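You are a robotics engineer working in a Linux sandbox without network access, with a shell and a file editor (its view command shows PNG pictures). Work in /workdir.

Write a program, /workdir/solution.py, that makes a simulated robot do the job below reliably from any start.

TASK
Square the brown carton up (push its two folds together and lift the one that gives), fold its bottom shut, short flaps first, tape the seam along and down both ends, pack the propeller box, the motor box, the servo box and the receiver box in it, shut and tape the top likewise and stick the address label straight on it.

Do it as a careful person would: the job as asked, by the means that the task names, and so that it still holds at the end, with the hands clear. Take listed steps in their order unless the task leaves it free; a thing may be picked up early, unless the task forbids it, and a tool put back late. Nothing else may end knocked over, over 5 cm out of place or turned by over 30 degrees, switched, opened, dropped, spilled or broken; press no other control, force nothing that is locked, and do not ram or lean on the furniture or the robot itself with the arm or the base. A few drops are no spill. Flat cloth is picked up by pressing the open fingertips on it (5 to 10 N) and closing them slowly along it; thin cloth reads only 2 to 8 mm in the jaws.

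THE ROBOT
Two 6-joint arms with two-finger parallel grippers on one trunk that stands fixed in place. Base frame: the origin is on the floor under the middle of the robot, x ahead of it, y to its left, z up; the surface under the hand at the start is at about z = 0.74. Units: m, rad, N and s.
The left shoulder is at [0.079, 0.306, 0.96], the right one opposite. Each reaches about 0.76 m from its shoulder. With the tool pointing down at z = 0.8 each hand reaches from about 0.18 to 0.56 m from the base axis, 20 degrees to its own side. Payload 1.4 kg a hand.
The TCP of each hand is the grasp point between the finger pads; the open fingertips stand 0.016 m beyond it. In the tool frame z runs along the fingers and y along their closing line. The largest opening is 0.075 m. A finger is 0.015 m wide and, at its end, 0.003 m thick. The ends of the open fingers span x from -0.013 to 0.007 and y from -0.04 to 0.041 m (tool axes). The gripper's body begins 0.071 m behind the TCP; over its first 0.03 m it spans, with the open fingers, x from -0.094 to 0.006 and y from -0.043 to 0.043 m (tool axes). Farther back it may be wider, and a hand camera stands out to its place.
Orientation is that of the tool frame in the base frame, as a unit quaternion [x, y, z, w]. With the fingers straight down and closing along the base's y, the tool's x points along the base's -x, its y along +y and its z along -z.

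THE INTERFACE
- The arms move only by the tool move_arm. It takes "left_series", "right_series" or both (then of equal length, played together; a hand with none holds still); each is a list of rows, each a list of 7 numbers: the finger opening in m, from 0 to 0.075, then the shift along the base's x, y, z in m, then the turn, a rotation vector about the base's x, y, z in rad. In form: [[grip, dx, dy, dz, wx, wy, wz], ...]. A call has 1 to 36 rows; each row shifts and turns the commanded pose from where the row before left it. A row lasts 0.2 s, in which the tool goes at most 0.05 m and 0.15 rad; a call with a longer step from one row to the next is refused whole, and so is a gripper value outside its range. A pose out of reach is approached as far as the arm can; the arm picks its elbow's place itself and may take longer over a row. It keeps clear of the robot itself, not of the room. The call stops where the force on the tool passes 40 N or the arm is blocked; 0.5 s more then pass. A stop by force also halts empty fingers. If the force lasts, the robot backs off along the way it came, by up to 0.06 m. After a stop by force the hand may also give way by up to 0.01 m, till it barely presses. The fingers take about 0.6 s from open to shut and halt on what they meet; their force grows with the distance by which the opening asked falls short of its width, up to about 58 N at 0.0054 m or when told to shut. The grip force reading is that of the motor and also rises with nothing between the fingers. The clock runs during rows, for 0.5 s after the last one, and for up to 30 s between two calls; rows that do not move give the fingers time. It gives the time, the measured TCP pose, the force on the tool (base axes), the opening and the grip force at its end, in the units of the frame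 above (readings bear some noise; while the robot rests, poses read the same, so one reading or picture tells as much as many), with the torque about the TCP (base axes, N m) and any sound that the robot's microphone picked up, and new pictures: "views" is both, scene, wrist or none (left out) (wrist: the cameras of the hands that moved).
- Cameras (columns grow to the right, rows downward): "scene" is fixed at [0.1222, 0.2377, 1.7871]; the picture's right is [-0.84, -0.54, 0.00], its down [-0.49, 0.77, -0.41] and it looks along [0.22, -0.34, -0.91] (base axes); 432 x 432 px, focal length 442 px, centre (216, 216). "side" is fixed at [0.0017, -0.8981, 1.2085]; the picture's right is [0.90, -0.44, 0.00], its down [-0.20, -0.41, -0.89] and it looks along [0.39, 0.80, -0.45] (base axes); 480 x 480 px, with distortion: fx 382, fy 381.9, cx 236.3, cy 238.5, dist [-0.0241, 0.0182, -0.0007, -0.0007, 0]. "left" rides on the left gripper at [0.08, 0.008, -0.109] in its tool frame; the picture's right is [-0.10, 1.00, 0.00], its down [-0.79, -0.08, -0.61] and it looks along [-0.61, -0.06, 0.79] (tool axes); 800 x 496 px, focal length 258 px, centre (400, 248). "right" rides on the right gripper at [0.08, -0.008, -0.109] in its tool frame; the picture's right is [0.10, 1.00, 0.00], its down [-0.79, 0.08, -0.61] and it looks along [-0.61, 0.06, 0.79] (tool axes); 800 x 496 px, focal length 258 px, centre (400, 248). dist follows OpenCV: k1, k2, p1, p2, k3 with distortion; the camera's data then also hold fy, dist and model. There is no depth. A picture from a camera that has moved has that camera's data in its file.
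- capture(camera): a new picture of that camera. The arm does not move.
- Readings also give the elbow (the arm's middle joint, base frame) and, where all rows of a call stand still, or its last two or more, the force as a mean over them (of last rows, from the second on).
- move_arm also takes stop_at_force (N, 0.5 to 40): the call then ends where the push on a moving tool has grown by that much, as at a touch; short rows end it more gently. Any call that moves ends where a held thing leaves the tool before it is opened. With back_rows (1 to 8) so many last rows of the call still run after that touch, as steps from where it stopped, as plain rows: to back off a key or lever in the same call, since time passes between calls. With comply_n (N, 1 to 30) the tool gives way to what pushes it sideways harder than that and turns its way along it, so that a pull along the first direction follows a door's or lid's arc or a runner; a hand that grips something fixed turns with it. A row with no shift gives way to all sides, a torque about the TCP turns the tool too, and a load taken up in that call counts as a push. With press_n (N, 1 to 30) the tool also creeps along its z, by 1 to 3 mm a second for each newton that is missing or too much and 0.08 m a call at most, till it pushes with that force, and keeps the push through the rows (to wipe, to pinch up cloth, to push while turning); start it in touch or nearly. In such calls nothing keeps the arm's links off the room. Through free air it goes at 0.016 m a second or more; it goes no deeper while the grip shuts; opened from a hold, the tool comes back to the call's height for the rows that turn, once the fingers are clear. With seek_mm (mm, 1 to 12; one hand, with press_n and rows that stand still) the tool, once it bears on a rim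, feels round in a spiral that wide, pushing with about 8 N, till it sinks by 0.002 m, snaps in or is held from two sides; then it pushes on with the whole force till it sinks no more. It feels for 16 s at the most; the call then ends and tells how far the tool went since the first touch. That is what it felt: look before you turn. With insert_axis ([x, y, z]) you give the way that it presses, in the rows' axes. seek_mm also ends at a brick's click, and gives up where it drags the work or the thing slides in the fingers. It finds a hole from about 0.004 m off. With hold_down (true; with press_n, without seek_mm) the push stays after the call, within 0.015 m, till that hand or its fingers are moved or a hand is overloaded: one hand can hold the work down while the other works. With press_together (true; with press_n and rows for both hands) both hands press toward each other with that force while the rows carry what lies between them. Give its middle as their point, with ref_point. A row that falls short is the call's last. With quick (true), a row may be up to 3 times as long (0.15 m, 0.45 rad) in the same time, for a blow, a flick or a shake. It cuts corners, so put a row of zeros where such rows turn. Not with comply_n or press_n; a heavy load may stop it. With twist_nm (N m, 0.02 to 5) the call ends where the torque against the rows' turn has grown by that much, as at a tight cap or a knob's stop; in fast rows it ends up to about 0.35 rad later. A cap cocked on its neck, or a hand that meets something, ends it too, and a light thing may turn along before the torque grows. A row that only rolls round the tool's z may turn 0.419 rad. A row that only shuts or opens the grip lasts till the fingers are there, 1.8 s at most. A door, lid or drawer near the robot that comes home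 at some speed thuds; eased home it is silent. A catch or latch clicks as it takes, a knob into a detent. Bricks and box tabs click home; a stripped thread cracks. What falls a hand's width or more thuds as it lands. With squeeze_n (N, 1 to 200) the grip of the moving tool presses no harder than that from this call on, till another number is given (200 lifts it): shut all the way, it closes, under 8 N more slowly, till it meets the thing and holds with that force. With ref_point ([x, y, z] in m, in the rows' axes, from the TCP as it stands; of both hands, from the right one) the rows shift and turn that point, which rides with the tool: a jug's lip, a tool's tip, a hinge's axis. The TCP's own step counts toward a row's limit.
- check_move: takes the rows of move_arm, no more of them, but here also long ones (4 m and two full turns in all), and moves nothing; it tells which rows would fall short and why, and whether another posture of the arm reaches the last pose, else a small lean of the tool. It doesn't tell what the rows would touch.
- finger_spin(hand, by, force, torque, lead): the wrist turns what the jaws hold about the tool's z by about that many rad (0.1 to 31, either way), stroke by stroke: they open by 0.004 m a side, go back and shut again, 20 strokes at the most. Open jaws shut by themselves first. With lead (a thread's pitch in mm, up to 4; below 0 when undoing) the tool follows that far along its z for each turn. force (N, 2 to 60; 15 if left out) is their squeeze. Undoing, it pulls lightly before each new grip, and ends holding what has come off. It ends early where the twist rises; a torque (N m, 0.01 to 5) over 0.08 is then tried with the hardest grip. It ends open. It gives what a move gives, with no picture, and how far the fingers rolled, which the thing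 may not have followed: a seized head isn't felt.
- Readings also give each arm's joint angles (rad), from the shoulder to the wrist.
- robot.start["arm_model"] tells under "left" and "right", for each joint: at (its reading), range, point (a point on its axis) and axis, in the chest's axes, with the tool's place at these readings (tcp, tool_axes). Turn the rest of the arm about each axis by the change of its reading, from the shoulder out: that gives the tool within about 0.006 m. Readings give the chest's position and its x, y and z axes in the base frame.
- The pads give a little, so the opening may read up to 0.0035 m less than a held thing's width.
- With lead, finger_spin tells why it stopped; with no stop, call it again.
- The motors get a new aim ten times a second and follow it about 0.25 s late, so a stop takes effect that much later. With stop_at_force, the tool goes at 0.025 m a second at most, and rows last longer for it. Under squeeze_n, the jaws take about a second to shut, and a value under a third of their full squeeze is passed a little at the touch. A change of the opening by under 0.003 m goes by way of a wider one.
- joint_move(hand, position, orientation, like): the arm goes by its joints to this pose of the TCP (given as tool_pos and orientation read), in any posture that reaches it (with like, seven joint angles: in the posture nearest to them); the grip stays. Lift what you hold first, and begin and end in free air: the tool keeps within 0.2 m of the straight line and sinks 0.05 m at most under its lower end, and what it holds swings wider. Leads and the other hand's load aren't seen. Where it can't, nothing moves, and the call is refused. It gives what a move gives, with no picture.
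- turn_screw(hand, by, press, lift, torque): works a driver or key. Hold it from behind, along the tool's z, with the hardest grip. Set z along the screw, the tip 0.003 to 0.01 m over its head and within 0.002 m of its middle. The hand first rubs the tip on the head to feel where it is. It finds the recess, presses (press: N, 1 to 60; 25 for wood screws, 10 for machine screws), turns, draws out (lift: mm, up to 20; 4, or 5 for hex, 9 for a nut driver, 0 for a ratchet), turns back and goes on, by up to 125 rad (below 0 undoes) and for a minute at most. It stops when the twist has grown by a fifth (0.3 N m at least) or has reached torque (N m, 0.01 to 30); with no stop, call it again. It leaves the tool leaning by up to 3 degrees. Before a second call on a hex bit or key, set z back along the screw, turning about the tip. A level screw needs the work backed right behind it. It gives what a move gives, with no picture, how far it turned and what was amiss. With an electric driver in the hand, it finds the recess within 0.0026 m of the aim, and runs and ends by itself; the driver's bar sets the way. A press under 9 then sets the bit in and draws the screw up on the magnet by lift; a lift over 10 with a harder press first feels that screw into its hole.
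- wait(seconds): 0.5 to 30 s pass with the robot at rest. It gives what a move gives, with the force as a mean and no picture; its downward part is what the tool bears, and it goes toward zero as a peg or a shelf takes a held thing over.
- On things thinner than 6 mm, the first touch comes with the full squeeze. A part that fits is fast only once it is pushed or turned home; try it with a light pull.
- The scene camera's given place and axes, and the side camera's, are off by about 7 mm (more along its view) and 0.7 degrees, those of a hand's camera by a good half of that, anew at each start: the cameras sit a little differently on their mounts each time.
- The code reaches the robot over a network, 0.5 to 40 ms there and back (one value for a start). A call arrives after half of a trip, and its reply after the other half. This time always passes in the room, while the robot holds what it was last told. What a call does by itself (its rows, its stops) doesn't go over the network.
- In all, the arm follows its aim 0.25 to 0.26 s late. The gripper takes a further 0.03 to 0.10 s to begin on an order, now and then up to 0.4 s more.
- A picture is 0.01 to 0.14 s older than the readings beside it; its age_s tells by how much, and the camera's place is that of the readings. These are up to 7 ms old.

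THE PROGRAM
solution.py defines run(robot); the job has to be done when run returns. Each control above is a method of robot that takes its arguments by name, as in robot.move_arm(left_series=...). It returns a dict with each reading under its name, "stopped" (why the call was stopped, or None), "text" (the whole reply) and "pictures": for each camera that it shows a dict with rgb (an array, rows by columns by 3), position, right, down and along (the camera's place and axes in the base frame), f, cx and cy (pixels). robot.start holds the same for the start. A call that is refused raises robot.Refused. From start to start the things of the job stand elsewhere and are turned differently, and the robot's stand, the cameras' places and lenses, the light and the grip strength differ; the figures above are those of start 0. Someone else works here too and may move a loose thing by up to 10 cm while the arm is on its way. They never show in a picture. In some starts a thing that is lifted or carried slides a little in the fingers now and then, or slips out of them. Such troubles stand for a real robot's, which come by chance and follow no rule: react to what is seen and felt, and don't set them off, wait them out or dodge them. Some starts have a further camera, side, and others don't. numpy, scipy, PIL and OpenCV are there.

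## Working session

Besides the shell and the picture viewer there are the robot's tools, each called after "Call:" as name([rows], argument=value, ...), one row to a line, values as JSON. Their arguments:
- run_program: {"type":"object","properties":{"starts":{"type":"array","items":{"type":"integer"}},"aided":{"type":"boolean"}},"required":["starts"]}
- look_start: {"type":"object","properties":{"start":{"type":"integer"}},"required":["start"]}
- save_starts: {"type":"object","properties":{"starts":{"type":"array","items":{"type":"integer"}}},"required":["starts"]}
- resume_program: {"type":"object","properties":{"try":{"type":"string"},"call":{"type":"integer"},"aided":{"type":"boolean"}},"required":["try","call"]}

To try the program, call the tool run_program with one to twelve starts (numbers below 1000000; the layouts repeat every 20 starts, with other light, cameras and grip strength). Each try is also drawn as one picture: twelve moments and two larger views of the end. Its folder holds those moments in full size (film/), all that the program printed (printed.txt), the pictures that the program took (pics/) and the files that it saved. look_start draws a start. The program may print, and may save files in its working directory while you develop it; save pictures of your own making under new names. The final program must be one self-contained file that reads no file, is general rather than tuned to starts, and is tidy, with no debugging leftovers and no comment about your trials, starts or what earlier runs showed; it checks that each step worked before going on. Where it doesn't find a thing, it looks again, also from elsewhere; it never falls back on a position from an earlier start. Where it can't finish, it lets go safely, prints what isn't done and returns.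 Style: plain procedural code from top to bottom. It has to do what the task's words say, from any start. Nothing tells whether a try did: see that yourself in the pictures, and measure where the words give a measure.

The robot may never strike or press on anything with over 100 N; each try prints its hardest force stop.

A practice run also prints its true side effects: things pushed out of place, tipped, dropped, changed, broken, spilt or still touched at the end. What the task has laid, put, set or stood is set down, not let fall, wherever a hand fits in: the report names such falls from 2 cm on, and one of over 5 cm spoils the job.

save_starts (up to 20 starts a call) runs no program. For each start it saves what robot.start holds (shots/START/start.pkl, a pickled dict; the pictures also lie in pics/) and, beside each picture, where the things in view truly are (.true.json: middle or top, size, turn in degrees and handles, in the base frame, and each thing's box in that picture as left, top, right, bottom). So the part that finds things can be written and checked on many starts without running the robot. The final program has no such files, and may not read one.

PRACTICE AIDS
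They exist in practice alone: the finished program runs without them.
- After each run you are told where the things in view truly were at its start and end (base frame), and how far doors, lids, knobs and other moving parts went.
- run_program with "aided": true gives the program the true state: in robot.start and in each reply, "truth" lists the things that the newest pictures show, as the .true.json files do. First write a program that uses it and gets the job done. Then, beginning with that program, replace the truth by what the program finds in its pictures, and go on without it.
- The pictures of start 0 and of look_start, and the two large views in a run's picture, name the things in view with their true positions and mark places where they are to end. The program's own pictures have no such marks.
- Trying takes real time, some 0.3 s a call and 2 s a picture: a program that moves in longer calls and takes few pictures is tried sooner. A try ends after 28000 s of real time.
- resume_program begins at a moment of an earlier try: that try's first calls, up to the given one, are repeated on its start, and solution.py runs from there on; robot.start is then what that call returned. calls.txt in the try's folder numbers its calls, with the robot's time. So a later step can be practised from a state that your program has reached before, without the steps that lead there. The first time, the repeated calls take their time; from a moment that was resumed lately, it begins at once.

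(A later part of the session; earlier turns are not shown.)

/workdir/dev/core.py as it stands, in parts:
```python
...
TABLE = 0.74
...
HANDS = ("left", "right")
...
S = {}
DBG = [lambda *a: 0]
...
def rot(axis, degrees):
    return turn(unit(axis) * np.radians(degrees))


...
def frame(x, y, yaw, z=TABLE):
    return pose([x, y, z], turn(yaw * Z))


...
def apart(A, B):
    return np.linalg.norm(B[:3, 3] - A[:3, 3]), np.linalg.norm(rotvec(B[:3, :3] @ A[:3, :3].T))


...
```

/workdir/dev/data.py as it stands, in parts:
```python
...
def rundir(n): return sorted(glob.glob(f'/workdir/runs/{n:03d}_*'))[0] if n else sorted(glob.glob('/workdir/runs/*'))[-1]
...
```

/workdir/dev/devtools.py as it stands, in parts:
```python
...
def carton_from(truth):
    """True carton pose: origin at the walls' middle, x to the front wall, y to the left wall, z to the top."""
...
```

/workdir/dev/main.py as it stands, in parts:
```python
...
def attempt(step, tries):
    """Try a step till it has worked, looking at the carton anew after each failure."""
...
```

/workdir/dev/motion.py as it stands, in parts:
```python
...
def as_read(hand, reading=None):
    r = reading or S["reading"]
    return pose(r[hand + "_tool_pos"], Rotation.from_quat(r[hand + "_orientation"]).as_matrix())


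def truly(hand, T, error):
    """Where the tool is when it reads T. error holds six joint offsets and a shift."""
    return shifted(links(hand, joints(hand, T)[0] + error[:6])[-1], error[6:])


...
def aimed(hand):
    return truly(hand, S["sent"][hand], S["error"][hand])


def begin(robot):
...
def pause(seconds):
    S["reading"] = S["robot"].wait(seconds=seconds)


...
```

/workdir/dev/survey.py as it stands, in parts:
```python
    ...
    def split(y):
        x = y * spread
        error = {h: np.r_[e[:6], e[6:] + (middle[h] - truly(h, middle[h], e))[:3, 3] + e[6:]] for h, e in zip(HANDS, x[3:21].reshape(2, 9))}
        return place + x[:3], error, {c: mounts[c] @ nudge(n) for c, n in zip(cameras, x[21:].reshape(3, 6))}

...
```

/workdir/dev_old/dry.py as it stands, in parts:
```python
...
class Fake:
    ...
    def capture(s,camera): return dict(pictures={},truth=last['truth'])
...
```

```bash
cd /workdir/dev; cat main.py build.py dry.py devtools.py data2.py t_leaf.py t_lay.py
```

```text
from label import *


def patch(place, half_x, half_y):
    return block(frame(*place), (-half_x, -half_y, 0), (half_x, half_y, 0.1))


def along(place, y):
    return place_of(frame(*place) @ pose(y * Y))


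def plan_work():
    """Choose where the flat carton is opened, where it then lies, where it is stood up and where it is worked on."""
    (x, y, yaw), first = S["carton"][:3], S["first"]
    opened = np.array([x, y, yaw])
    if carton_faces(S["carton"])[..., 0].min() < 0.175:
        opened[[0, 2]] = max(x, 0.355), np.clip(yaw, -8 * DEGREE, 3 * DEGREE)
    work = np.array([np.clip(0.375, first[0] - 0.04, first[0] + 0.085), -0.15, 30 * DEGREE])
    S["places"] = dict(opened=opened, lying=along(opened, WIDE / 2 - np.clip(y + 0.22, 0.05, 0.17)), work=work,
                       stood=np.array([work[0] + 0.008, -0.15, 3 * DEGREE]), tipped=np.array([work[0] + 0.01, -0.18, 8 * DEGREE]))


def keep_free(opening):
    """Note the room that the carton and the hands need, with or without what opening it takes."""
    at = S["places"]
    S["zones"] = [patch(at["work"], 0.09, END), patch(along(at["work"], -0.15), 0.04, 0.05)]
    if "bottom" not in S["taped"] or not upright():
        S["zones"] += [patch(at["tipped"], 0.136, END), patch((at["tipped"] + at["work"]) / 2, 0.11, END)]
    if opening:
        S["zones"] += [patch(place, 0.136, END) for place in (at["lying"], (at["lying"] + at["stood"]) / 2)] + [patch(at["stood"], 0.1, END)]
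        for place in (S["carton"][:3], at["opened"]):
            flat = frame(*place)
            S["zones"] += [block(flat, (-0.136, -0.195, 0), (0.136, 0.195, 0.1)) for _ in range(int(place is at["opened"] and needs_drag()))]
            S["zones"] += [block(flat, (-0.02, 0.2, 0), (0.05, 0.245, 0.1)), block(flat, (0, -0.26, 0), (0.09, -0.2, 0.1))]


def needs_drag():
    return shear() > 80 and carton_faces(S["carton"])[..., 0].min() < 0.175


def upright():
    return not lying() and S["carton"][8] > 0.8


def make_room(opening):
    """Move the loose things out of the room kept for the carton."""
    keep_free(opening)
    distance = clearance(S["zones"])
    for name in ("gun", *BOXES):
        if name not in S["packed"] and name != holding("right"):
            T, size = where(name)
            DBG[0]("room", name, distance(apply(T, footprint(name, size))).min())
            if distance(apply(T, footprint(name, size))).min() < 0.008:
                move(name)


def look_round():
    S["first"] = place = survey()
    K = frame(*place)
    furnish(K)
    S["carton"] = np.r_[place, 88 * DEGREE, np.zeros(8), 1]
    expect()
    for names, near in ((["gun"], (0.05, -0.32, 0)), (["propeller box"], (0.19, 0, 0)), (["motor box", "servo box", "receiver box", "label"], (0.02, 0.34, 0))):
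        find(names, apply(K, near))
    plan_work()


def square_up():
    if shear() > 80:
        plan_work()
    make_room(True)
    if needs_drag():
        drag(S["places"]["opened"])
        make_room(True)
    if abs(shear()) > 6:
        S["tries"] += 1
        open_up(np.clip(-apply(inv(bed()), frame(*S["places"]["lying"])[:3, 3])[1], 0, 0.17), (0.005, 0.0075, 0.0095)[S["tries"] % 3])
    require(abs(shear()) < 8, "the carton does not stay square")


def off_spot():
    off = S["carton"][:3] - S["places"]["work"]
    return np.hypot(*off[:2]) > 0.035 or abs(off[2]) > 9 * DEGREE


def to_work_spot():
    """Bring the standing carton to where both hands get at it."""
    if off_spot():
        make_room(False)
        if np.abs(flaps()[2:]).max() < 25:
            set_square(S["places"]["work"])
        else:
            clamp_and_carry(S["places"]["work"], False)
        require(not off_spot(), "the carton is not where it is worked on")


def stand_up():
    if lying():
        clamp_and_carry(S["places"]["stood"], True)
    require(not lying(), "the carton does not stand")
    to_work_spot()


def short_flaps():
    if flaps()[2:].min() < 35:
        to_work_spot()
        fold_short(*(((100, 135), (60, 80)) if upright() else ((150, 150), (88, 88))))
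    require(flaps()[2:].min() > 35, "a short flap still stands up")


def long_flaps():
    if flaps()[:2].min() < 35:
        to_work_spot()
        fold_long(upright())
    require(flaps()[:2].min() > 35 and flaps()[2:].min() > 60, "the long flaps do not lie over the short ones")


def tape():
    side = "top" if upright() else "bottom"
    if flaps().min() < 85 or holding("right") or not taped():
        to_work_spot()
        make_room(False)
        tape_seam()
    S["taped"].append(side)


def turn_over():
    make_room(False)
    if not lying() and not upright():
        clamp_and_carry(S["places"]["tipped"], True)
    if lying():
        clamp_and_carry(S["places"]["work"] + (0.012, 0, 0), True)
    require(upright(), "the carton does not stand on its bottom")


def pack_boxes():
    for name in BOXES:
        if name not in S["packed"]:
            to_work_spot()
            keep_free(False)
            pack(name)


def back_off():
    """Get both hands clear of whatever they touch."""
    for hand in HANDS:
        S["sent"][hand] = as_read(hand)
        T = measured(hand)
        try:
            if not holding(hand):
                go(hand, T, T, T, grip=min(OPEN, gap(hand) + 0.015))
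            go(hand, shifted(T, 0.06 * unit(1.5 * Z - T[:3, 2])), speed=0.06)
            park(hand)
        except Trouble as trouble:
            print(f"While backing off: {trouble}")


def attempt(step, tries):
    """Try a step till it has worked, looking at the carton anew after each failure."""
    for k in range(tries):
        try:
            if k and "places" in S:
                see_carton()
            step()
            return True
        except (Trouble, S["robot"].Refused) as trouble:
            print(f"Trouble: {trouble}")
            DBG[0]("trouble")
            back_off()
    return False


def let_go():
    for hand in HANDS:
        if holding(hand):
            put_away(hand)
    park(*HANDS)


STEPS = (("find the things", look_round, 3), ("square the carton up", square_up, 5), ("stand it up", stand_up, 3),
         ("fold the bottom's short flaps", short_flaps, 3), ("fold the bottom's long flaps", long_flaps, 3), ("tape the bottom", tape, 3),
         ("turn the carton over", turn_over, 3), ("pack the boxes", pack_boxes, 8), ("fold the top's short flaps", short_flaps, 3),
         ("fold the top's long flaps", long_flaps, 3), ("tape the top", tape, 3), ("stick the label on", stick_label, 3))


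def run(robot):
    begin(robot)
    S.update(packed=[], taped=[], tries=0)
    for k, (_, step, tries) in enumerate(STEPS):
        if not attempt(step, tries):
            print("Not done:", ", ".join(what for what, _, _ in STEPS[k:]))
            break
    attempt(let_go, 2)
"""build.py [final | dev [RUN CALL [extra.py]]]: join the library into /workdir/solution.py."""
import sys,re
D='/workdir/dev/'
PARTS=[('core','Geometry and the arms'),('cam','Cameras'),('body',None),('motion','Moving'),('fit','Fitting outlines to pictures'),('survey','Calibrating on the flat carton'),
       ('plan','Finding a free way'),('see','Finding the things'),('carry','Picking up and putting down'),('handle','Opening and turning the carton'),
       ('flaps','Folding the flaps'),('tape','Taping'),('pack','Packing'),('label','The label'),('main','The job')]
def joined(debug):
    out=''
    for name,title in PARTS:
        s=open(D+name+'.py').read()
        s=re.sub(r'^from (%s) import \*\n'%'|'.join(p[0] for p in PARTS),'',s,flags=re.M).strip('\n')
        if not debug: s=re.sub(r'^ *DBG.*\n?','',s+'\n',flags=re.M).rstrip('\n')
        out+=('\n\n\n' if out else '')+(f'# {title}\n\n' if title and out else '')+s
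    return out+'\n'
if __name__=='__main__':
    if sys.argv[1]=='final': s=joined(False)
    else:
        s=joined(True)+'\n\n'+open(D+'wrap.py').read()
        if len(sys.argv)>2: s+=f'\nRESUME=({sys.argv[2]!r},{int(sys.argv[3])})\n' if sys.argv[2]!='-' else ''
        if len(sys.argv)>4: s+='\n'+open(sys.argv[4]).read()
    compile(s,'solution','exec'); open('/workdir/solution.py','w').write(s); print(len(s.splitlines()),'lines')
"""dry.py LAYOUT...: the whole job against a robot that tracks perfectly, with faked vision."""
import sys,os,time,pickle,traceback
sys.path.insert(0,'/workdir/dev')
import numpy as np, build
from t_lay import LAY
np.set_printoptions(precision=3,suppress=True,linewidth=200)
VERB=os.environ.get('V')
def dry(n,seed=0):
    G={}; exec(compile(build.joined(True),'lib','exec'),G); globals().update({k:v for k,v in G.items() if not k.startswith('__')})
    K,th=LAY[n]; rng=np.random.default_rng(n+100*seed); true={}
    for name in BOXES: t=th[name]; true[name]=frame(*t['centre'][:2],np.radians(t['yaw']))
    t=th['address label']; true['label']=frame(*t['centre'][:2],np.radians(t['yaw']+90))
    t=th.get('red tape gun'); true['gun']=frame(*t['centre'][:2],np.radians(t['yaw'])) if t and not seed else K@frame(rng.uniform(-0.03,0.05),rng.uniform(-0.34,-0.275),np.radians(rng.uniform(-16,10)),0)
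    start=pickle.load(open(f'/workdir/shots/{n}/start.pkl','rb')); notes={}; out=[]
    def where_():
        return '<'.join([f.name for f in traceback.extract_stack() if f.filename=='lib' and f.name not in('run','attempt','play','go','go_both','<lambda>','<genexpr>','<dictcomp>','<listcomp>')][::-1][:3])
    class Fake:
        Refused=KeyboardInterrupt
        def __init__(s): s.start=start; s.r={k:v for k,v in start.items() if k!='pictures'}; s.r.update(stopped=None,text=''); s.T={h:as_read(h,start) for h in HANDS}; s.calls=0
        def move_arm(s,**kw):
            w=where_(); s.calls+=1
            for i in range(max(len(kw.get(h+'_series',[])) for h in HANDS)):
                B={}
                for h in HANDS:
                    if h+'_series' in kw:
                        row=kw[h+'_series'][i]; s.T[h]=pose(s.T[h][:3,3]+row[1:4],turn(row[4:])@s.T[h][:3,:3]); g=row[0]
                        if g<0.005 and h in S['held']: g=s.r[h+'_finger_gap']
                        elif g<0.005 and w.startswith('take'):
                            name=sys._getframe(3).f_locals['name']; g=BOXES[name][1][1] if name in BOXES else 0.022
                        elif g<0.005: g=0.002
                        s.r[h+'_finger_gap']=g
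                    q,room=joints(h,s.T[h]); B[h]=P,r=balls(h,q,s.r[h+'_finger_gap'])
                    if h+'_series' not in kw: continue
                    def low(k,v): notes[(w,h[0],k)]=min(notes.get((w,h[0],k),1),v)
                    if room<0.02: low('J%d'%np.minimum(q-LIMITS[:,0],LIMITS[:,1]-q).argmin(),room)
                    for name,bl in S['world'].items():
                        if name=='carton' and not any(k in w.split('<')[0] for k in('travel','take','release','put','peel')) or name in BOXES and w.startswith(('take','settle<take','put')) or name=='gun' and w.startswith(('take','settle<take','put')) or name=='label' and 'peel' in w: continue
                        d=clearance(bl)(P)-r
                        if name=='table':
                            d[len(d)-11-len(S['load'][h]):-11]=1
                            if 'fold' in w or 'drag' in w or 'bend_over' in w: d[[0,1,12,13]]=1
                        if d.min()<(0.004 if name!='carton' else -0.003): low(name,d.min())
                d=(np.linalg.norm(B['left'][0][:,None]-B['right'][0],axis=2)-B['left'][1][:,None]-B['right'][1]).min()
                if d<0.004: notes[(w,'b','arms')]=min(notes.get((w,'b','arms'),1),d)
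            for h in HANDS:
                s.r[h+'_tool_pos']=list(s.T[h][:3,3]); s.r[h+'_orientation']=list(Rotation.from_matrix(s.T[h][:3,:3]).as_quat())
            s.r['t']+=0.5+0.2*(i+1); return dict(s.r)
        def wait(s,seconds): s.r['t']+=seconds; return dict(s.r)
    def survey():
        go_both([parking("left")],[parking("right")],{h:OPEN for h in HANDS})
        S['edges']=ConvexHull(apply(K,[[x,y,0] for x in(-0.187,0.26) for y in(-0.45,0.49)])[:,:2]).equations; return place_of(K)
    def spot(name,views,near,span):
        if name in S['things']: true[name]=S['things'][name][0]
        note(name,true[name],BOXES[name][1] if name in BOXES else None); return True
    def fit_carton(views,x,search): return x,1,0
    real=G['require']
    def require(c,m):
        if 'roller' not in m and 'fold does' not in m: real(c,m)
    def dbg(*a):
        if a[0]=='move': out.append(f'{a[1][:3]}:{a[2][0]}{a[3]}->{np.round(a[4][:2]*1e3).astype(int)}{np.degrees(a[4][2]):.0f}')
        if a[0]=='trouble' and os.environ.get('STOP'):
            pickle.dump({k:v for k,v in S.items() if k!='robot'},open('/workdir/tmp/S.pkl','wb')); tb=sys.exc_info()[2]
            while tb.tb_next:
                tb=tb.tb_next; print(tb.tb_frame.f_code.co_name,tb.tb_lineno,{k:v for k,v in tb.tb_frame.f_locals.items() if k in('hand','name','hold','T','q','room','grip','goal')})
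            print(*out,sys.exc_info()[1]); os._exit(0)
        if a[0]=='trouble': out.append('TROUBLE '+traceback.format_exc().strip().splitlines()[-1]+' @'+'<'.join([f.name for f in traceback.extract_tb(sys.exc_info()[2])][::-1][:5]))
        if a[0]=='carton':
            for name,(T,size) in S['things'].items():
                if name in S['world']:
                    d=clearance(S['world']['carton'])(apply(T,footprint(name,size))).min()
                    if d<0.008: notes[(where_(),'c',name)]=d
            d=clearance(S['world']['room'])(carton_faces(S['carton']).reshape(-1,3)).min()
            if d<0.015 and shear()<80: notes[(where_(),'c','room')]=d
    put0=G['release']
    def stowed(name): return name not in S['world'] and name not in [v[0] for v in S['held'].values()]
    G.update(survey=survey,spot=spot,look=lambda *a:None,fit_carton=fit_carton,check_unmoved=lambda:0,require=require,taped=lambda:flaps().min()>85,in_carton=stowed,label_on_carton=lambda:0,print=lambda *a:0)
    DBG[0]=dbg; t0=time.time(); F=Fake(); G['run'](F)
    print(f'== {n} t={F.r["t"]:.0f} calls={F.calls} cpu={time.time()-t0:.0f}',*out)
    return notes
if __name__=='__main__':
    allnotes={}
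    for a in sys.argv[1:]:
        try:
            for k,v in dry(int(a)%20,int(a)//20).items(): allnotes.setdefault(k,[]).append((a,v))
        except Exception: print(a,traceback.format_exc()[-700:])
    for k,v in allnotes.items(): print(*k,' '.join(f'{a}:{x*(100 if k[2][0]=="J" else 1000):.0f}' for a,x in v))
"""Development only: logging wrapper round the robot, checkpoints."""
import pickle, time, os, sys, glob, numpy as np
from core import *
from motion import *
np.set_printoptions(precision=4, suppress=True, linewidth=200)
KNOWN=('t','stops so far','left_','right_','chest','truth','pictures','text','stopped','taken','left joints allow','right joints allow')
class Logged:
    def __init__(s, robot):
        s.r=robot; s.out=open('log.txt','w',buffering=1); s.std=sys.stdout; sys.stdout=s.out; s.start=robot.start; s.Refused=robot.Refused; s.log=[]; s.n=0; s.t0=time.time(); s.quiet=False
    def keep(s,name,kw,r):
        e={k:v for k,v in r.items() if k!='pictures'}
        e['pictures']={c:{k:v for k,v in p.items() if k!='rgb'} for c,p in r.get('pictures',{}).items()}
        if 'truth' in r:
            S['truth']=r['truth']; S.setdefault('known',{}).update({t['name']:t for t in r['truth']})
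        with open('log.pkl','ab') as f: pickle.dump((s.n,name,kw,e,{k:v for k,v in S.items() if k not in('robot','reading','truth','find')}),f)
        for c,p in r.get('pictures',{}).items(): cv2.imwrite(f'p{s.n:03d}_{c}.png',p['rgb'][...,::-1],[cv2.IMWRITE_PNG_COMPRESSION,1])
    def __getattr__(s,name):
        f=getattr(s.r,name)
        def g(**kw):
            r=f(**kw); s.n+=1; s.keep(name,kw,r)
            if name!='capture':
                extra={k:v for k,v in r.items() if not (k=='t' or k.startswith(KNOWN[1:]))}
                out=f"#{s.n} t={r.get('t')} "
                for h in HANDS:
                    if h+'_series' in kw or kw.get('hand')==h:
                        T=truly(h,as_read(h,r),S['error'][h]); A=aimed(h)
                        out+=f"{h[0].upper()} e={np.round((T[:3,3]-A[:3,3])*1000).astype(int)} a={np.degrees(apart(A,T)[1]):.1f} F={np.round(r[h+'_force']).astype(int)} g={r[h+'_finger_gap']} "
                if r.get('stopped'): out+=' STOP '+str(r['stopped']).replace('the force on the tool ','').replace('stopped in ','').split(';')[0][:90]
                if extra: out+=' '+str(extra)
                if not s.quiet or extra or r.get('stopped'): print(out)
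            return r
        return g
def thing(name):
    return S['known'].get(name)
def angles(tag=''):
    if 'truth' not in S: return
    print('   ',tag,' '.join(sorted(''.join(w[0] for w in t['name'].split()[2:4]).upper()+'=%d'%t['now'] for t in S['truth'] if 'now' in t)), [v for k,v in (thing('brown carton') or {}).items() if k in('centre','yaw','tilt')])
def snap(*cams):
    out=[S['robot'].capture(camera=c) for c in cams if c in S['mount']]
    print('    pics',S['robot'].n,cams)
def mark(tag):
    S['mark']=tag; S['reading']=S['robot'].wait(seconds=0.5)
    print('== MARK',tag,'call',S['robot'].n,'wall %.0f'%(time.time()-S['robot'].t0))
def boot(robot,run=None,call=None):
    """Begin afresh, or pick up S from that call of that run."""
    L=Logged(robot); r=robot.start
    if run:
        with open(sorted(glob.glob(f'/workdir/runs/{run}*'))[0]+'/log.pkl','rb') as f:
            while True:
                e=pickle.load(f)
                if e[0]==call: break
        S.update(e[4]); S.setdefault('place',np.array([0.3827,-0.122,-0.2183])); S.update(robot=L,reading=r); L.n=call
        import plan; S.setdefault('world',{'room':plan.room_blocks(frame0())}); S.setdefault('load',{h:np.zeros((0,4)) for h in HANDS})
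        print('resumed; off by',[np.round(np.subtract(r[h+'_tool_pos'],e[3].get(h+'_tool_pos',r[h+'_tool_pos']))*1e3,1) for h in HANDS])
    else: begin(L)
    L.keep('start',{},r)
def st(tag='',cam='scene'):
    snap(cam); c=thing('brown carton'); K=frame0()
    print('      ',tag,'wall',thing('brown carton left wall')['now'],c['centre'],c['yaw'],c['tilt'],*[np.round(apply(inv(K)@measured(h),[-0.0025,0,0.016])*1e3).astype(int) for h in HANDS],' '.join(sorted(''.join(w[0] for w in t['name'].split()[2:4]).upper()+'=%d'%t['now'] for t in S['truth'] if 'flap' in t['name'] and abs(t['now'])>=1)))
def frame0():
    x,y,yaw=S['place']; return pose([x,y,TABLE],turn(yaw*Z))
def carton_from(truth):
    """True carton pose: origin at the walls' middle, x to the front wall, y to the left wall, z to the top."""
    A,B=[],[]; W={'front':(0.08675,0),'back':(-0.08675,0),'left':(0,0.12175),'right':(0,-0.12175)}
    for t in truth:
        w=t['name'].split()
        if w[:2]!=['brown','carton']: continue
        if len(w)==2: A.append((0.08675,0,0)); B.append(t['centre'])
        elif w[-1]=='wall': A.append((*W[w[2]],0)); B.append(t['centre'])
        elif w[-1]=='flap': A.append((*W[w[2]],(1 if w[3]=='top' else -1)*(0.0505 if w[2] in('front','back') else 0.047))); B.append(t['pivot'])
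    A,B=np.array(A,float),np.array(B,float)
    R=Rotation.align_vectors(B-B.mean(0),A-A.mean(0))[0].as_matrix()
    return pose(B.mean(0)-R@A.mean(0),R)
def flaps_of(truth):
    return ' '.join(sorted(''.join(w[0] for w in t['name'].split()[2:4]).upper()+'=%.0f'%t['now'] for t in truth if 'now' in t and t['name'].startswith('brown') and (abs(t['now'])>=1.5) and ('wall' not in t['name'] or abs(t['now']-90)>1.5)))
def tc(tag='',cams=('scene',)):
    snap(*cams); C=carton_from(S['truth'])
    yaw=np.arctan2(-C[0,1],C[1,1]); R=turn(-yaw*Z)@C[:3,:3]
    print('      ',tag,'at',np.round(C[:3,3]-[0,0,TABLE],3),'yaw %.1f phi %.1f side %.1f'%(np.degrees(yaw),np.degrees(np.arctan2(R[0,2],R[2,2]))%360,np.degrees(np.arcsin(R[2,1]))),flaps_of(S['truth']))
    return C
def true_gun():
    t=thing('red tape gun'); return pose(t['centre'],rot(Z,t['yaw']))
def on_walls():
    """The hands' parts in the frames of the true end walls: along the wall, out of it, up."""
    T={t['name']:t for t in S['known'].values()}; C=carton_from(S['truth']); out=''
    names={t['name'] for t in S['truth']}
    for h,s in (('left',1),('right',-1)):
        w=T[f'brown carton {h} wall']; a=np.radians(w['now'])
        L,R=(np.array(T[f'brown carton {k} wall']['centre']) for k in ('left','right'))
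        f,b=np.array(T['brown carton']['centre']),np.array(T['brown carton back wall']['centre'])
        x=unit(b-f); z=unit(np.cross(x,L-R)); W=pose(w['centre'],np.column_stack([x,s*np.cross(z,x),z]))
        M=measured(h); g=gap(h)/2
        loc=lambda p:(apply(M,p)-W[:3,3])@W[:3,:3]
        from body import hand_parts
        P=loc(np.vstack(hand_parts(h,gap(h))[1:4:2]+hand_parts(h,gap(h))[4:])); P=P[(abs(P[:,0])<0.1)&(abs(P[:,2])<0.14)]
        out+=f" {h[0]} tips {np.round(loc([[-0.0025,y,0.016] for y in ((-g,g) if h=='left' else (0,))])*1e3).astype(int).tolist()} body {np.round(P[P[:,1].argmin()]*1e3).astype(int) if len(P) else ''} aerr {np.degrees(rotvec(M[:3,:3]@aimed(h)[:3,:3].T)).round(1)}"
    print('           ',out)

DRY=sys.argv[0].endswith('dry.py')
def true_world():
    from plan import block
    for n,t in S['known'].items():
        if n.endswith(' box') or n=='label feeder':
            h=np.array(t['size'])/2; S['world'][n]=[block(pose(t['centre'],rot(Z,t['yaw'])),-h,h)]
"""Replay logged pictures as views, with the calibration that the run had at its end (or at that call)."""
from data import *
from survey import *
def replay(run,cams=None,lo=0,hi=10**9,final=False):
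    d,L=loadlog(run); last=None
    for k,name,kw,e,st in L:
        if 'left_tool_pos' in e: last=e
        if not lo<=k<=hi: continue
        for c,p in e['pictures'].items():
            if cams and c not in cams: continue
            im=cv2.imread(f'{d}/p{k:03d}_{c}.png')
            if im is None: continue
            S.update(load={h:NO_LOAD for h in HANDS}); S.update(L[-1][4] if final else st); S['reading']=last
            v=seen(c,dict(p,rgb=im[...,::-1].copy())); v['k']=k; v['truth']={t['name']:t for t in e.get('truth',[])}
            yield v
def start_view(i,c='scene'):
    d,T=shot(i)
    class R: start=d
    begin(R); v=seen(c,d['pictures'][c]); v['truth']=T; return v
def outline(v,faces,s=2,crop=None,col=(0,255,0),img=None):
    img=big(v,s) if img is None else img
    picks,p,n=rim_samples(v,v['T'],faces,v['hidden'],3)
    for q in p: cv2.circle(img,tuple((((q+0.5)*s-0.5)*16).astype(int)),10,col,-1,cv2.LINE_AA,4)
    if crop and len(p):
        lo=np.maximum((p.min(0)-crop)*s,0).astype(int); hi=((p.max(0)+crop)*s).astype(int); img=img[lo[1]:hi[1],lo[0]:hi[0]]
    return img
from data2 import *
from see import *
def leaf(w,h,lean,z0=0.003): return np.array([[[0,-w/2,z0],[0,w/2,z0],[h*np.sin(lean),w/2,z0+h*np.cos(lean)],[h*np.sin(lean),-w/2,z0+h*np.cos(lean)]]])
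def go_(V,K,free):
    p=place_of(K@pose([0.28,0,0]))
    p,sc=match(V,'white',leaf(0.41,0.05,0.4),p,0.12,p[2]+np.radians(np.arange(-30,31,3)))
    x,share,doubt=fit_shape(V,'white',lambda x:apply(frame(*x[:3]),leaf(*x[3:])),np.r_[p,0.41,0.3,0.42],[0.03,0.03,0.1,*np.multiply(free,[0.03,0.03,0.2])])
    return x,(place_of(inv(K)@frame(*p)),round(sc,2),place_of(inv(K)@frame(*x[:3])),round(np.degrees(x[2])),x[3:],round(share,2),doubt[:3])
V=list(replay(8,('left','right','scene'),2,35,True))
x,o=go_(V,frame(0.3827,-0.122,-0.2183),1); print(*o)
ims=[]
for n in range(20):
    v=start_view(n); K=frame(*find_flat(v)); x,o=go_([v],K,1); print(n,*o); ims.append(outline(v,apply(frame(*x[:3]),leaf(*x[3:])),1))
save(tile(ims,5,300))
import json,glob,pickle,numpy as np
from survey import *
LAY={}
for n in range(20):
    th={}
    for f in glob.glob(f'/workdir/shots/{n}/pics/*.true.json'):
        for t in json.load(open(f))['things']: th[t['name']]=t
    c=th['brown carton']; yaw=np.radians(c['yaw']+90); o=apply(frame(*c['centre'][:2],yaw),[0,-0.085,0]); K=frame(*o[:2],yaw)
    LAY[n]=(K,th)
if __name__=='__main__':
  for n,(K,th) in LAY.items():
    yaw=np.degrees(np.arctan2(K[1,0],K[0,0]))
    s=f'{n:2d} K {K[0,3]:.3f} {K[1,3]:.3f} {yaw:4.0f} |'
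    for k in('motor box','servo box','receiver box','propeller box','address label','red tape gun'):
        if k in th:
            p=apply(inv(K),th[k]['centre']); s+=f" {k[:3]} {p[0]*1e3:4.0f} {p[1]*1e3:4.0f} {(th[k]['yaw']-yaw+180)%360-180:4.0f}|"
        else: s+=' '+k[:3]+' '*15+'|'
    print(s)
```

```bash
cd /workdir/dev; cat data.py mont.py L V t_see.py; python3 t_lay.py
```

```text
import pickle,glob,json
from cam import *
np.set_printoptions(precision=4, suppress=True, linewidth=200)
def rundir(n): return sorted(glob.glob(f'/workdir/runs/{n:03d}_*'))[0] if n else sorted(glob.glob('/workdir/runs/*'))[-1]
def loadlog(n):
    d=rundir(n) if not isinstance(n,str) else n; out=[]
    with open(d+'/log.pkl','rb') as f:
        while True:
            try: out.append(pickle.load(f))
            except EOFError: break
    return d,out
def views(n,cams=None):
    """(call, camera, view, last reading, truth)"""
    d,L=loadlog(n); last=None; truth=None
    for k,name,kw,e,aims in L:
        if 't' in e: last=e
        truth=e.get('truth',truth)
        for c,p in e['pictures'].items():
            if cams and c not in cams: continue
            im=cv2.imread(f'{d}/p{k:03d}_{c}.png')
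            if im is None: continue
            yield k,c,view_of(dict(p,rgb=im[...,::-1].copy())),last,truth
def shot(i):
    d=pickle.load(open(f'/workdir/shots/{i}/start.pkl','rb')); T={}
    for f in glob.glob(f'/workdir/shots/{i}/pics/*.true.json'):
        for t in json.load(open(f))['things']: T[t['name']]=t
    return d,T
def tool(r,h): return pose(r[h+'_tool_pos'],Rotation.from_quat(r[h+'_orientation']).as_matrix())
def draw(img,view,segs,col=(0,255,0),s=1,T=None):
    for a,b in segs:
        P=np.linspace(a,b,8); TT=view['T'] if T is None else T
        ok=((P-TT[:3,3])@TT[:3,2])>0.01
        p=(project(view,P,T)+0.5)*s-0.5
        for i in range(7):
            if ok[i] and ok[i+1] and abs(p[i:i+2]).max()<1e4: cv2.line(img,tuple((p[i]*16).astype(int)),tuple((p[i+1]*16).astype(int)),col,1,cv2.LINE_AA,4)
def big(view,s): return np.ascontiguousarray(cv2.resize(view['rgb'],None,fx=s,fy=s,interpolation=cv2.INTER_CUBIC))
def save(img,name='m'): cv2.imwrite(f'/workdir/tmp/{name}.png',img[...,::-1])
def tile(ims,cols,w):
    ims=[cv2.resize(i,(w,int(i.shape[0]*w/i.shape[1])),interpolation=cv2.INTER_AREA) for i in ims]; rows=[]
    for k in range(0,len(ims),cols):
        r=ims[k:k+cols]; h=max(i.shape[0] for i in r); R=np.zeros((h,w*cols,3),np.uint8)
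        for j,i in enumerate(r): R[:i.shape[0],j*w:(j+1)*w]=i
        rows.append(R)
    return np.vstack(rows)
def boxsegs(lo,hi,T=np.eye(4)):
    c=apply(T,[[ (lo,hi)[i][0],(lo,hi)[j][1],(lo,hi)[k][2]] for i in(0,1) for j in(0,1) for k in(0,1)])
    return [(c[a],c[b]) for a in range(8) for b in range(a) if bin(a^b).count('1')==1]
"""mont.py RUN cols width item...  item = number[:x0,y0,x1,y1] ; wrist pictures are turned by 180 degrees"""
import sys,glob
from PIL import Image, ImageDraw
run=sorted(glob.glob(f'/workdir/runs/{int(sys.argv[1]):03d}_*'))[0] if sys.argv[1].isdigit() else sorted(glob.glob('/workdir/runs/*'))[-1]
cols=int(sys.argv[2]); W=int(sys.argv[3]); ims=[]
items=sys.argv[4:]
if len(items)==1 and items[0].split(':')[0] in('scene','side','left','right','all'):
    cam,_,cr=items[0].partition(':')
    items=[f.split('/')[-1][:-4]+':'+cr for f in sorted(glob.glob(run+'/p[0-9]*.png')) if (cam=='all' or cam in f.split('/')[-1]) and 'p000' not in f]
for it in items:
    n,_,crop=it.partition(':')
    fs=sorted(glob.glob(f'{run}/p{int(n):03d}_*.png')) if n.isdigit() else sorted(glob.glob(f'{run}/pics/{n}*.png')+glob.glob(f'{run}/{n}*.png'))
    for f in fs:
        im=Image.open(f).convert('RGB')
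        if im.width==800: im=im.rotate(180)
        if crop: im=im.crop([int(v) for v in crop.split(',')])
        im=im.resize((W,int(im.height*W/im.width)),Image.LANCZOS)
        ImageDraw.Draw(im).text((3,3),f.split('/')[-1][:-4],fill=(255,255,0)); ims.append(im)
ims=ims or [Image.new("RGB",(W,20))]
rows=[ims[i:i+cols] for i in range(0,len(ims),cols)]
M=Image.new('RGB',(W*cols,sum(max(i.height for i in r) for r in rows))); y=0
for r in rows:
    for k,i in enumerate(r): M.paste(i,(k*W,y))
    y+=max(i.height for i in r)
M.save('/workdir/tmp/m.png'); print(M.size)
#!/bin/bash
d=$(ls -d /workdir/runs/${1:-*}* | tail -1); grep -v "^left True\|^right True\|^    pics" $d/log.txt | cut -c1-260
#!/bin/bash
cd /workdir; dev/L; python3 dev/mont.py L "$@" 2>&1 | tail -1
import sys
from data2 import *
from see import *
import time
NAMES={'label':'address label','gun':'red tape gun',**{n:n for n in BOXES}}
for i in map(int,sys.argv[1:]) if len(__import__('sys').argv)>1 else range(20):
    V=[start_view(i,'scene')]; S['things']={}
    for h in HANDS:
        try: V.append(start_view(i,h))
        except Exception as e: pass
    S['things']={}; out=f'{i:2d}'; t0=time.time()
    for n,tn in NAMES.items():
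        log=[]; DBG[0]=lambda *a: log.append(a)
        ok=spot(n,V[:1],np.array([0.4,-0.1,0]),1); t=V[0]['truth'].get(tn); a=max(log,key=lambda a:a[4])
        if t: 
            per={'label':180,'gun':360,'motor box':90}.get(n,180); dy=(np.degrees(a[2][2])-t['yaw']-90*(n=='label')+per/2)%per-per/2
            out+=f" |{n[:3]} {'+' if ok else '-'}{len(log)} {np.linalg.norm(a[2][:2]-t['centre'][:2])*1e3:3.0f} {dy:3.0f} {a[3]:.2f} {a[4]:.2f}"
        else: out+=f" |{n[:3]} {'+' if ok else '-'}{len(log)}   ?   ? {a[3]:.2f} {a[4]:.2f}"
    print(out,'%.1fs'%(time.time()-t0))
 0 K 0.332 -0.271  -13 | mot -136  246  -55| ser  -67  402  -78| rec   26  300  172| pro  200    1  -92| add  123  351  -90| red               |
 1 K 0.332 -0.071  -13 | mot -136  408  -83| ser   -4  259  -16| rec  -13  348  -67| pro  200    1  -92| add  123  351  -90| red   36 -341   10|
 2 K 0.382 -0.121  -13 | mot -143  276   95| ser  -15  395  -53| rec   19  287  128| pro  200    1  -92| add  123  351  -90| red               |
 3 K 0.439 -0.170  -19 | mot -168  284  107| ser -105  392 -159| rec  -51  270   58| pro  192   19  -86| add  129  326  -62| red               |
 4 K 0.297 -0.222   -8 | mot  -28  279  -97| ser   49  276  -95| rec  -17  412  -83| pro  210   86 -104| add  207  338 -108| red               |
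 5 K 0.336 -0.197   -1 | mot  -10  260 -107| ser   57  441   -5| rec   74  321  102| pro  192  -15 -104| add  209  377 -119| red               |
 6 K 0.453 -0.179   -9 | mot  -49  308   21| ser -135  433  -89| rec  -29  419  158| pro  178   -8  -96| add  140  333  -83| red    1 -275  -16|
 7 K 0.332 -0.171  -13 | mot   26  271   77| ser -142  377   26| rec    9  421   69| pro  200    1  -92| add  123  351  -90| red               |
 8 K 0.338 -0.140   -9 | mot  -25  288   12| ser  -86  400  -54| rec   25  383   97| pro  189 -119   84| add  158  322  -62| red               |
 9 K 0.332 -0.221  -13 | mot -110  364  -79| ser   -3  405  177| rec   15  315  -22| pro  200    1  -92| add  123  351  -90| red               |
10 K 0.396 -0.180  -18 | mot -123  270   26| ser -115  412  147| rec   -5  311  140| pro  183   23  -87| add  125  372 -112| red   46 -285    2|
11 K 0.308 -0.128  -17 | mot -163  276  -91| ser -106  366   84| rec  -45  273  101| pro  172   14  -88| add   95  393 -104| red               |
12 K 0.458 -0.183  -12 | mot -154  236  104| ser -132  420 -102| rec  -49  270 -157| pro  172    4  -93| add   95  319  -68| red               |
13 K 0.341 -0.180  -18 | mot  -81  309   88| ser   48  295   87| rec -109  411  145| pro  202  -25  -87| add  134  418  -95| red               |
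14 K 0.363 -0.288   -5 | mot  -57  278  -84| ser -109  408   63| rec   46  365  -47| pro  166  -13 -100| add  207  286  -94| red               |
15 K 0.363 -0.050   -3 | mot  172  372 -171| ser   67  332  -96| rec  -59  291  159| pro  213  -82 -103| add  269  294  -92| red  -28 -297   -4|
16 K 0.257 -0.232   -3 | mot    6  299  -79| ser   88  335 -104| rec   -6  403  -15| pro  192  -58 -104| add  245  339 -104| red               |
17 K 0.382 -0.221  -13 | mot    3  427 -123| ser -146  424   93| rec  -53  279    7| pro  200    1  -92| add  123  351  -90| red               |
18 K 0.317 -0.201    5 | mot  -19  275  127| ser  138  407 -104| rec   89  280  -23| pro  197   46  -89| add  244  292 -135| red   -4 -276   -2|
19 K 0.382 -0.221  -13 | mot -113  251 -131| ser -148  403 -115| rec   17  426   99| pro  200    1  -92| add  123  351  -90| red               |
```

View /workdir/start0/pics/000_side.png

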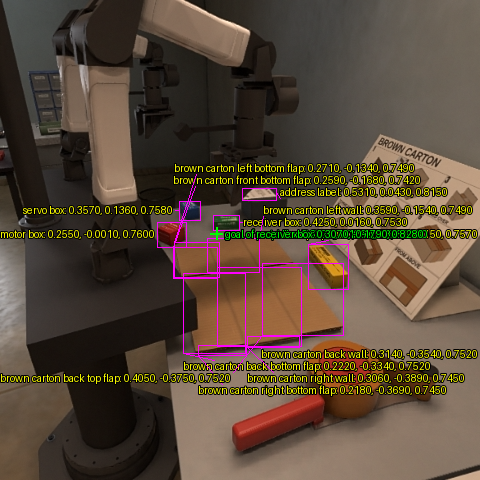

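```bash
cd /workdir/dev; cat > wrap.py <<'EOF'
# ---- development wrapper ----
import pickle, time, sys, glob, traceback
np.set_printoptions(precision=3, suppress=True, linewidth=220)
RESUME=None; LAST=99; EXTRA=None
KNOWN=('stops so far','left_','right_','chest','truth','pictures','text','stopped','taken','left joints allow','right joints allow')
SKIP=('run','attempt','play','go','go_both','<lambda>','<genexpr>','<dictcomp>','<listcomp>','g','caller','dbg','look','pause')
TRUE={}
def caller(n=2): return '<'.join([f.name for f in traceback.extract_stack() if f.name not in SKIP][::-1][:n])
class Logged:
    def __init__(s, robot):
        s.r=robot; s.out=open('log.txt','w',buffering=1); s.std=sys.stdout; sys.stdout=s.out; s.start=robot.start; s.Refused=robot.Refused; s.n=0; s.t0=time.time()
    def keep(s,name,kw,r):
        e={k:v for k,v in r.items() if k!='pictures'}
        e['pictures']={c:{k:v for k,v in p.items() if k!='rgb'} for c,p in r.get('pictures',{}).items()}
        if 'truth' in r: TRUE.update({t['name']:dict(t,call=s.n) for t in r['truth']})
        with open('log.pkl','ab') as f: pickle.dump((s.n,name,kw,e,{k:v for k,v in S.items() if k not in('robot','reading')}),f)
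        for c,p in r.get('pictures',{}).items(): cv2.imwrite(f'p{s.n:03d}_{c}.png',p['rgb'][...,::-1],[cv2.IMWRITE_PNG_COMPRESSION,1])
    def __getattr__(s,name):
        f=getattr(s.r,name)
        def g(**kw):
            r=f(**kw); s.n+=1; s.keep(name,kw,r)
            if name=='capture': print(f'#{s.n} pic {kw["camera"]} {caller(1)}'); return r
            extra={k:v for k,v in r.items() if not (k=='t' or k.startswith(KNOWN))}
            out=f"#{s.n} t={r.get('t'):.0f} {caller()} "
            for h in HANDS:
                if h+'_series' in kw:
                    T=truly(h,as_read(h,r),S['error'][h]); A=aimed(h)
                    out+=f"{h[0].upper()} e={','.join('%.0f'%v for v in (T[:3,3]-A[:3,3])*1000)} a={np.degrees(apart(A,T)[1]):.0f} F={','.join('%.0f'%v for v in r[h+'_force'])} g={r[h+'_finger_gap']*1e3:.1f} "
            if r.get('stopped'): out+=' STOP '+str(r['stopped']).replace('the force on the tool ','').replace('stopped in ','').split(';')[0][:90]
            if extra: out+=' !'+str(list(extra.values()))[:200]
            print(out)
            return r
        return g
def true_carton(recent=4):
    T={k[13:]:t for k,t in TRUE.items() if k.startswith('brown carton') and t['call']>=S['robot'].n-recent}
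    if not T: return ''
    out=''
    if '' in T and 'back wall' in T:
        f,b=np.array(T['']['centre']),np.array(T['back wall']['centre']); m=(f+b)/2; out+=f"mid {m[0]:.3f} {m[1]:.3f} {m[2]-TABLE:.3f} "
    if '' in T: out+=f"yaw {T['']['yaw']:.0f} tilt {T[''].get('tilt',0):.0f} "
    return out+' '.join(sorted(''.join(w[0] for w in k.split()[:2]).upper()+'=%.0f'%t['now'] for k,t in T.items() if 'now' in t and (abs(t['now'])>=1.5 if 'flap' in k else k=='left wall')))
def state(x): return f"{x[0]:.3f} {x[1]:.3f} yaw {np.degrees(x[2]):.1f} sh {np.degrees(x[3]):.0f} up {np.degrees(x[4:8]).round().astype(int)} lo {np.degrees(x[8:12]).round().astype(int)} {'L' if x[12]>.5 else ''}"
def dbg(tag,*a):
    if tag=='carton': print('  > carton',state(a[0]) if a[0] is not None else None,'share %.2f'%a[1],'| TRUE',true_carton())
    elif tag=='guess': print('    guess',state(a[0]),'->',state(a[1]),'%.2f'%a[2])
    elif tag=='spot':
        t=TRUE.get({'label':'address label','gun':'red tape gun'}.get(a[0],a[0])); e=''
        if t:
            per={'label':180,'gun':360,'motor box':90}.get(a[0],180)
            e=f"| err {np.round((a[1][:2]-t['centre'][:2])*1e3)} {(np.degrees(a[1][2])-t['yaw']-90*(a[0]=='label')+per/2)%per-per/2:.0f} z {t['centre'][2]-TABLE:.3f} age {S['robot'].n-t['call']}"
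        print('  > spot',a[0],a[1],'%.2f %.2f'%a[2:4],a[4],e)
    elif tag=='show':
        for c in ('scene','side'):
            if c in S['mount']: S['robot'].capture(camera=c)
        print('  > show',a[0],true_carton(2))
    elif tag=='trouble':
        print('  > TROUBLE',sys.exc_info()[1],'@','<'.join([f.name for f in traceback.extract_tb(sys.exc_info()[2])][::-1][:6])); dbg('show','trouble')
        print(f'call {S["robot"].n} trouble:',str(sys.exc_info()[1])[:90],'@','<'.join([f.name for f in traceback.extract_tb(sys.exc_info()[2]) if f.name not in SKIP+('require',)][::-1][:3]),file=S['robot'].std)
    else: print('  >',tag,*[np.round(v,4) if isinstance(v,(float,np.floating)) else str(v).replace('\n','') for v in a])
def run(robot):
    L=Logged(robot); DBG[0]=dbg; first=0
    try:
        if RESUME:
            with open(glob.glob(f'/workdir/runs/{RESUME[0]}*')[0]+'/log.pkl','rb') as f:
                while True:
                    e=pickle.load(f)
                    if e[0]==RESUME[1]: break
            S.update(e[4]); S.update(robot=L,reading=robot.start); L.n=RESUME[1]; first=S['step']
        else:
            begin(L); S.update(packed=[], taped=[], tries=0, step=0)
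        L.keep('start',{},robot.start)
        if EXTRA: return EXTRA()
        for k,(what,step,tries) in enumerate(STEPS):
            if first<=k<=LAST:
                S['step']=k; pause(0.5); print(f'== MARK {k} {what}: call {L.n} t={S["reading"]["t"]:.0f} wall {time.time()-L.t0:.0f} cpu {time.process_time():.0f}')
                if not attempt(step,tries):
                    print('NOT DONE',k,what,file=L.std); break
        attempt(let_go,2); dbg('show','end')
        print('end: call',L.n,'t',S['reading']['t'],'wall %.0f'%(time.time()-L.t0),true_carton(),file=L.std)
    except Exception:
        print(traceback.format_exc()); print(traceback.format_exc()[-900:],file=L.std)
EOF
cat > t_cfit.py <<'EOF'
import sys,time
from data2 import *
from see import *
from devtools import carton_from, flaps_of
def x_of(truth):
    T={t['name'][13:]:t for t in truth.values() if t['name'].startswith('brown carton')}
    C=carton_from(list(truth.values())); g=lambda k:np.radians(T[k]['now']) if k in T else 0
    zc=C[:3,2]; yaw=np.arctan2(-C[0,1],C[1,1]); ly=abs(zc[2])<0.5
    w=T.get('left wall',T.get('right wall'))['now']
    F=frame(0,0,yaw)[:3,:3]@rot(Y,90*ly)
    top=(F[:,2]@zc)>0; far_front=(F[:,0]@C[:3,0])>0
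    names=(['back','front'] if far_front else ['front','back'])+['left','right']
    up=[g(f'{n} {"top" if top else "bottom"} flap') for n in names]; lo=[g(f'{n} {"bottom" if top else "top"} flap') for n in names]
    m=(np.array(T['']['centre'])+T['back wall']['centre'])/2 if '' in T and 'back wall' in T else C[:3,3]
    return np.r_[m[:2],yaw,np.radians(90-w)*(1 if ly else 1),up,lo,ly]
def state(x): return f"{x[0]:.3f} {x[1]:.3f} {np.degrees(x[2]):5.1f} sh {np.degrees(x[3]):.0f} {np.degrees(x[4:8]).round().astype(int)} {np.degrees(x[8:12]).round().astype(int)} {'L' if x[12]>.5 else ''}"
if __name__=='__main__':
  import glob
  for r in range(20,67):
    fs=sorted(glob.glob(rundir(r)+'/p[0-9]*.png')); print(r,' '.join(f.split('/')[-1][1:-4].replace('scene','S').replace('left','l').replace('right','r').replace('side','d').replace('_','') for f in fs[-12:]))
EOF
python3 t_cfit.py
```

```text
20 099S 102S 103d 105S 107S 108d 110S 112S 113d 115S 117S 118d
21 070S 073S 074d 076S 078S 079d 081S 083S 084d 086S 088S 089d
22 092r 093S 095r 097r 099r
23 095d 096S 098d 099S 101d 102S 104d 105S 107d 108S 112d 113S
24 115S
25 115S
26 115S 119d 121d 123d 125d 127d 129S 131d 133d 135S
27 149d 150S 152d 153S 155d 156S 158d 159S 161d 162S 164d 165S
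28 104S 110d 112d 113S 115d 116S 118d 119S 121d 122S 124d 125S
29 131S 133S 135S 137S 138d 140S 142S 143d 145S
30 092S 095S 097S 099S 101S 103S 105S
31 135d 136S 139d 140S 142d 143S 145d 146S 148d 149S 151d 152S
32 141d 142S 144d 145S 147d 148S 150S 152d 153S 156d 157S 158r
33 168d 169r 176r 184d 185r 186S 191d 192S 197d 198S 199l
34 201d 203d 205d 207d 209d 211d 213d 214S 215l 216r
35 222d 223l 228d 229l 234d 235l
36 202d 204d 206d 208d 210d 212d 214d
37 217d 219d 223d 224S 227d 228S 230d 231S 232l
38 235l 238l
39 235l 238l 240l 242l 244l 246l
40 249S 250l 252l
41 227d 229d 231d 233d 235d 237d 239d 242S 244l 245d
42 229l 231l 233l 235l 237l 239l 241l 243l
43 235l 237l 239l 241l 243l 245l 247l
44 091S 105S 113S
45 091S 098S 100S 102S 104S 106S 108S 110S 112S 114S
46 099S 101S 103S 105S 107S 109S 111S 113S 115S 117S 119S 121S
47 101S 103S 105S 107S 109S 111S 113S 123S 128S 133S 141S 150S
48 152S 155r 168r 192S 193d 198S 199d 209S
49 176S 195S 196d 202S 203d 209S 210d 218S 222l 223d 224S
50 210S 211d 219S 223l 224d 225S
51 212S 213d 221S 225l 226d 227S
52 135S 142S 148S 150S 152S 154S 156S 158S 160S
53 221S 232l 234l 236l 238l
54 231S 238S 242S 244S 246S 248S 251S 252d
55 245S 247S 249S 252S 253d 261S 265S 267S 269S 271S 274S 275d
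56 339S 340d 361S 362r 365S 366d 367S 368d 385S 386d 407S 408r
57 411S 419S 427d 428S 430d 431S 434d 435S
58 419S 426d 427S 433d 434S 436d 437S 443d 444S
59 446d 447S 452d 453S 457d 458S 460d 461S 463d 464S 468S 469d
60 447d 448S 451d 452S 459d 460S 466d 467S 469d 470S 474S 475d
61 474S 493d 495d 497d 499d 501d 503d 505d 507d
62 521d 529d 531d 533d 536d 538d 540d 541d 548S 560l 561S 562d
63 570r 571l 573r 576r 578r 580r 582r 584r 586r 588d 589l 590S
64 559S
65 559S 564l 568r 569l 571r 574r 576r 578r 580r 582r 584r 586l
66 606d 611d 612l 614d 615l 617d 618l 622d 625d 628d 629S 630S
```

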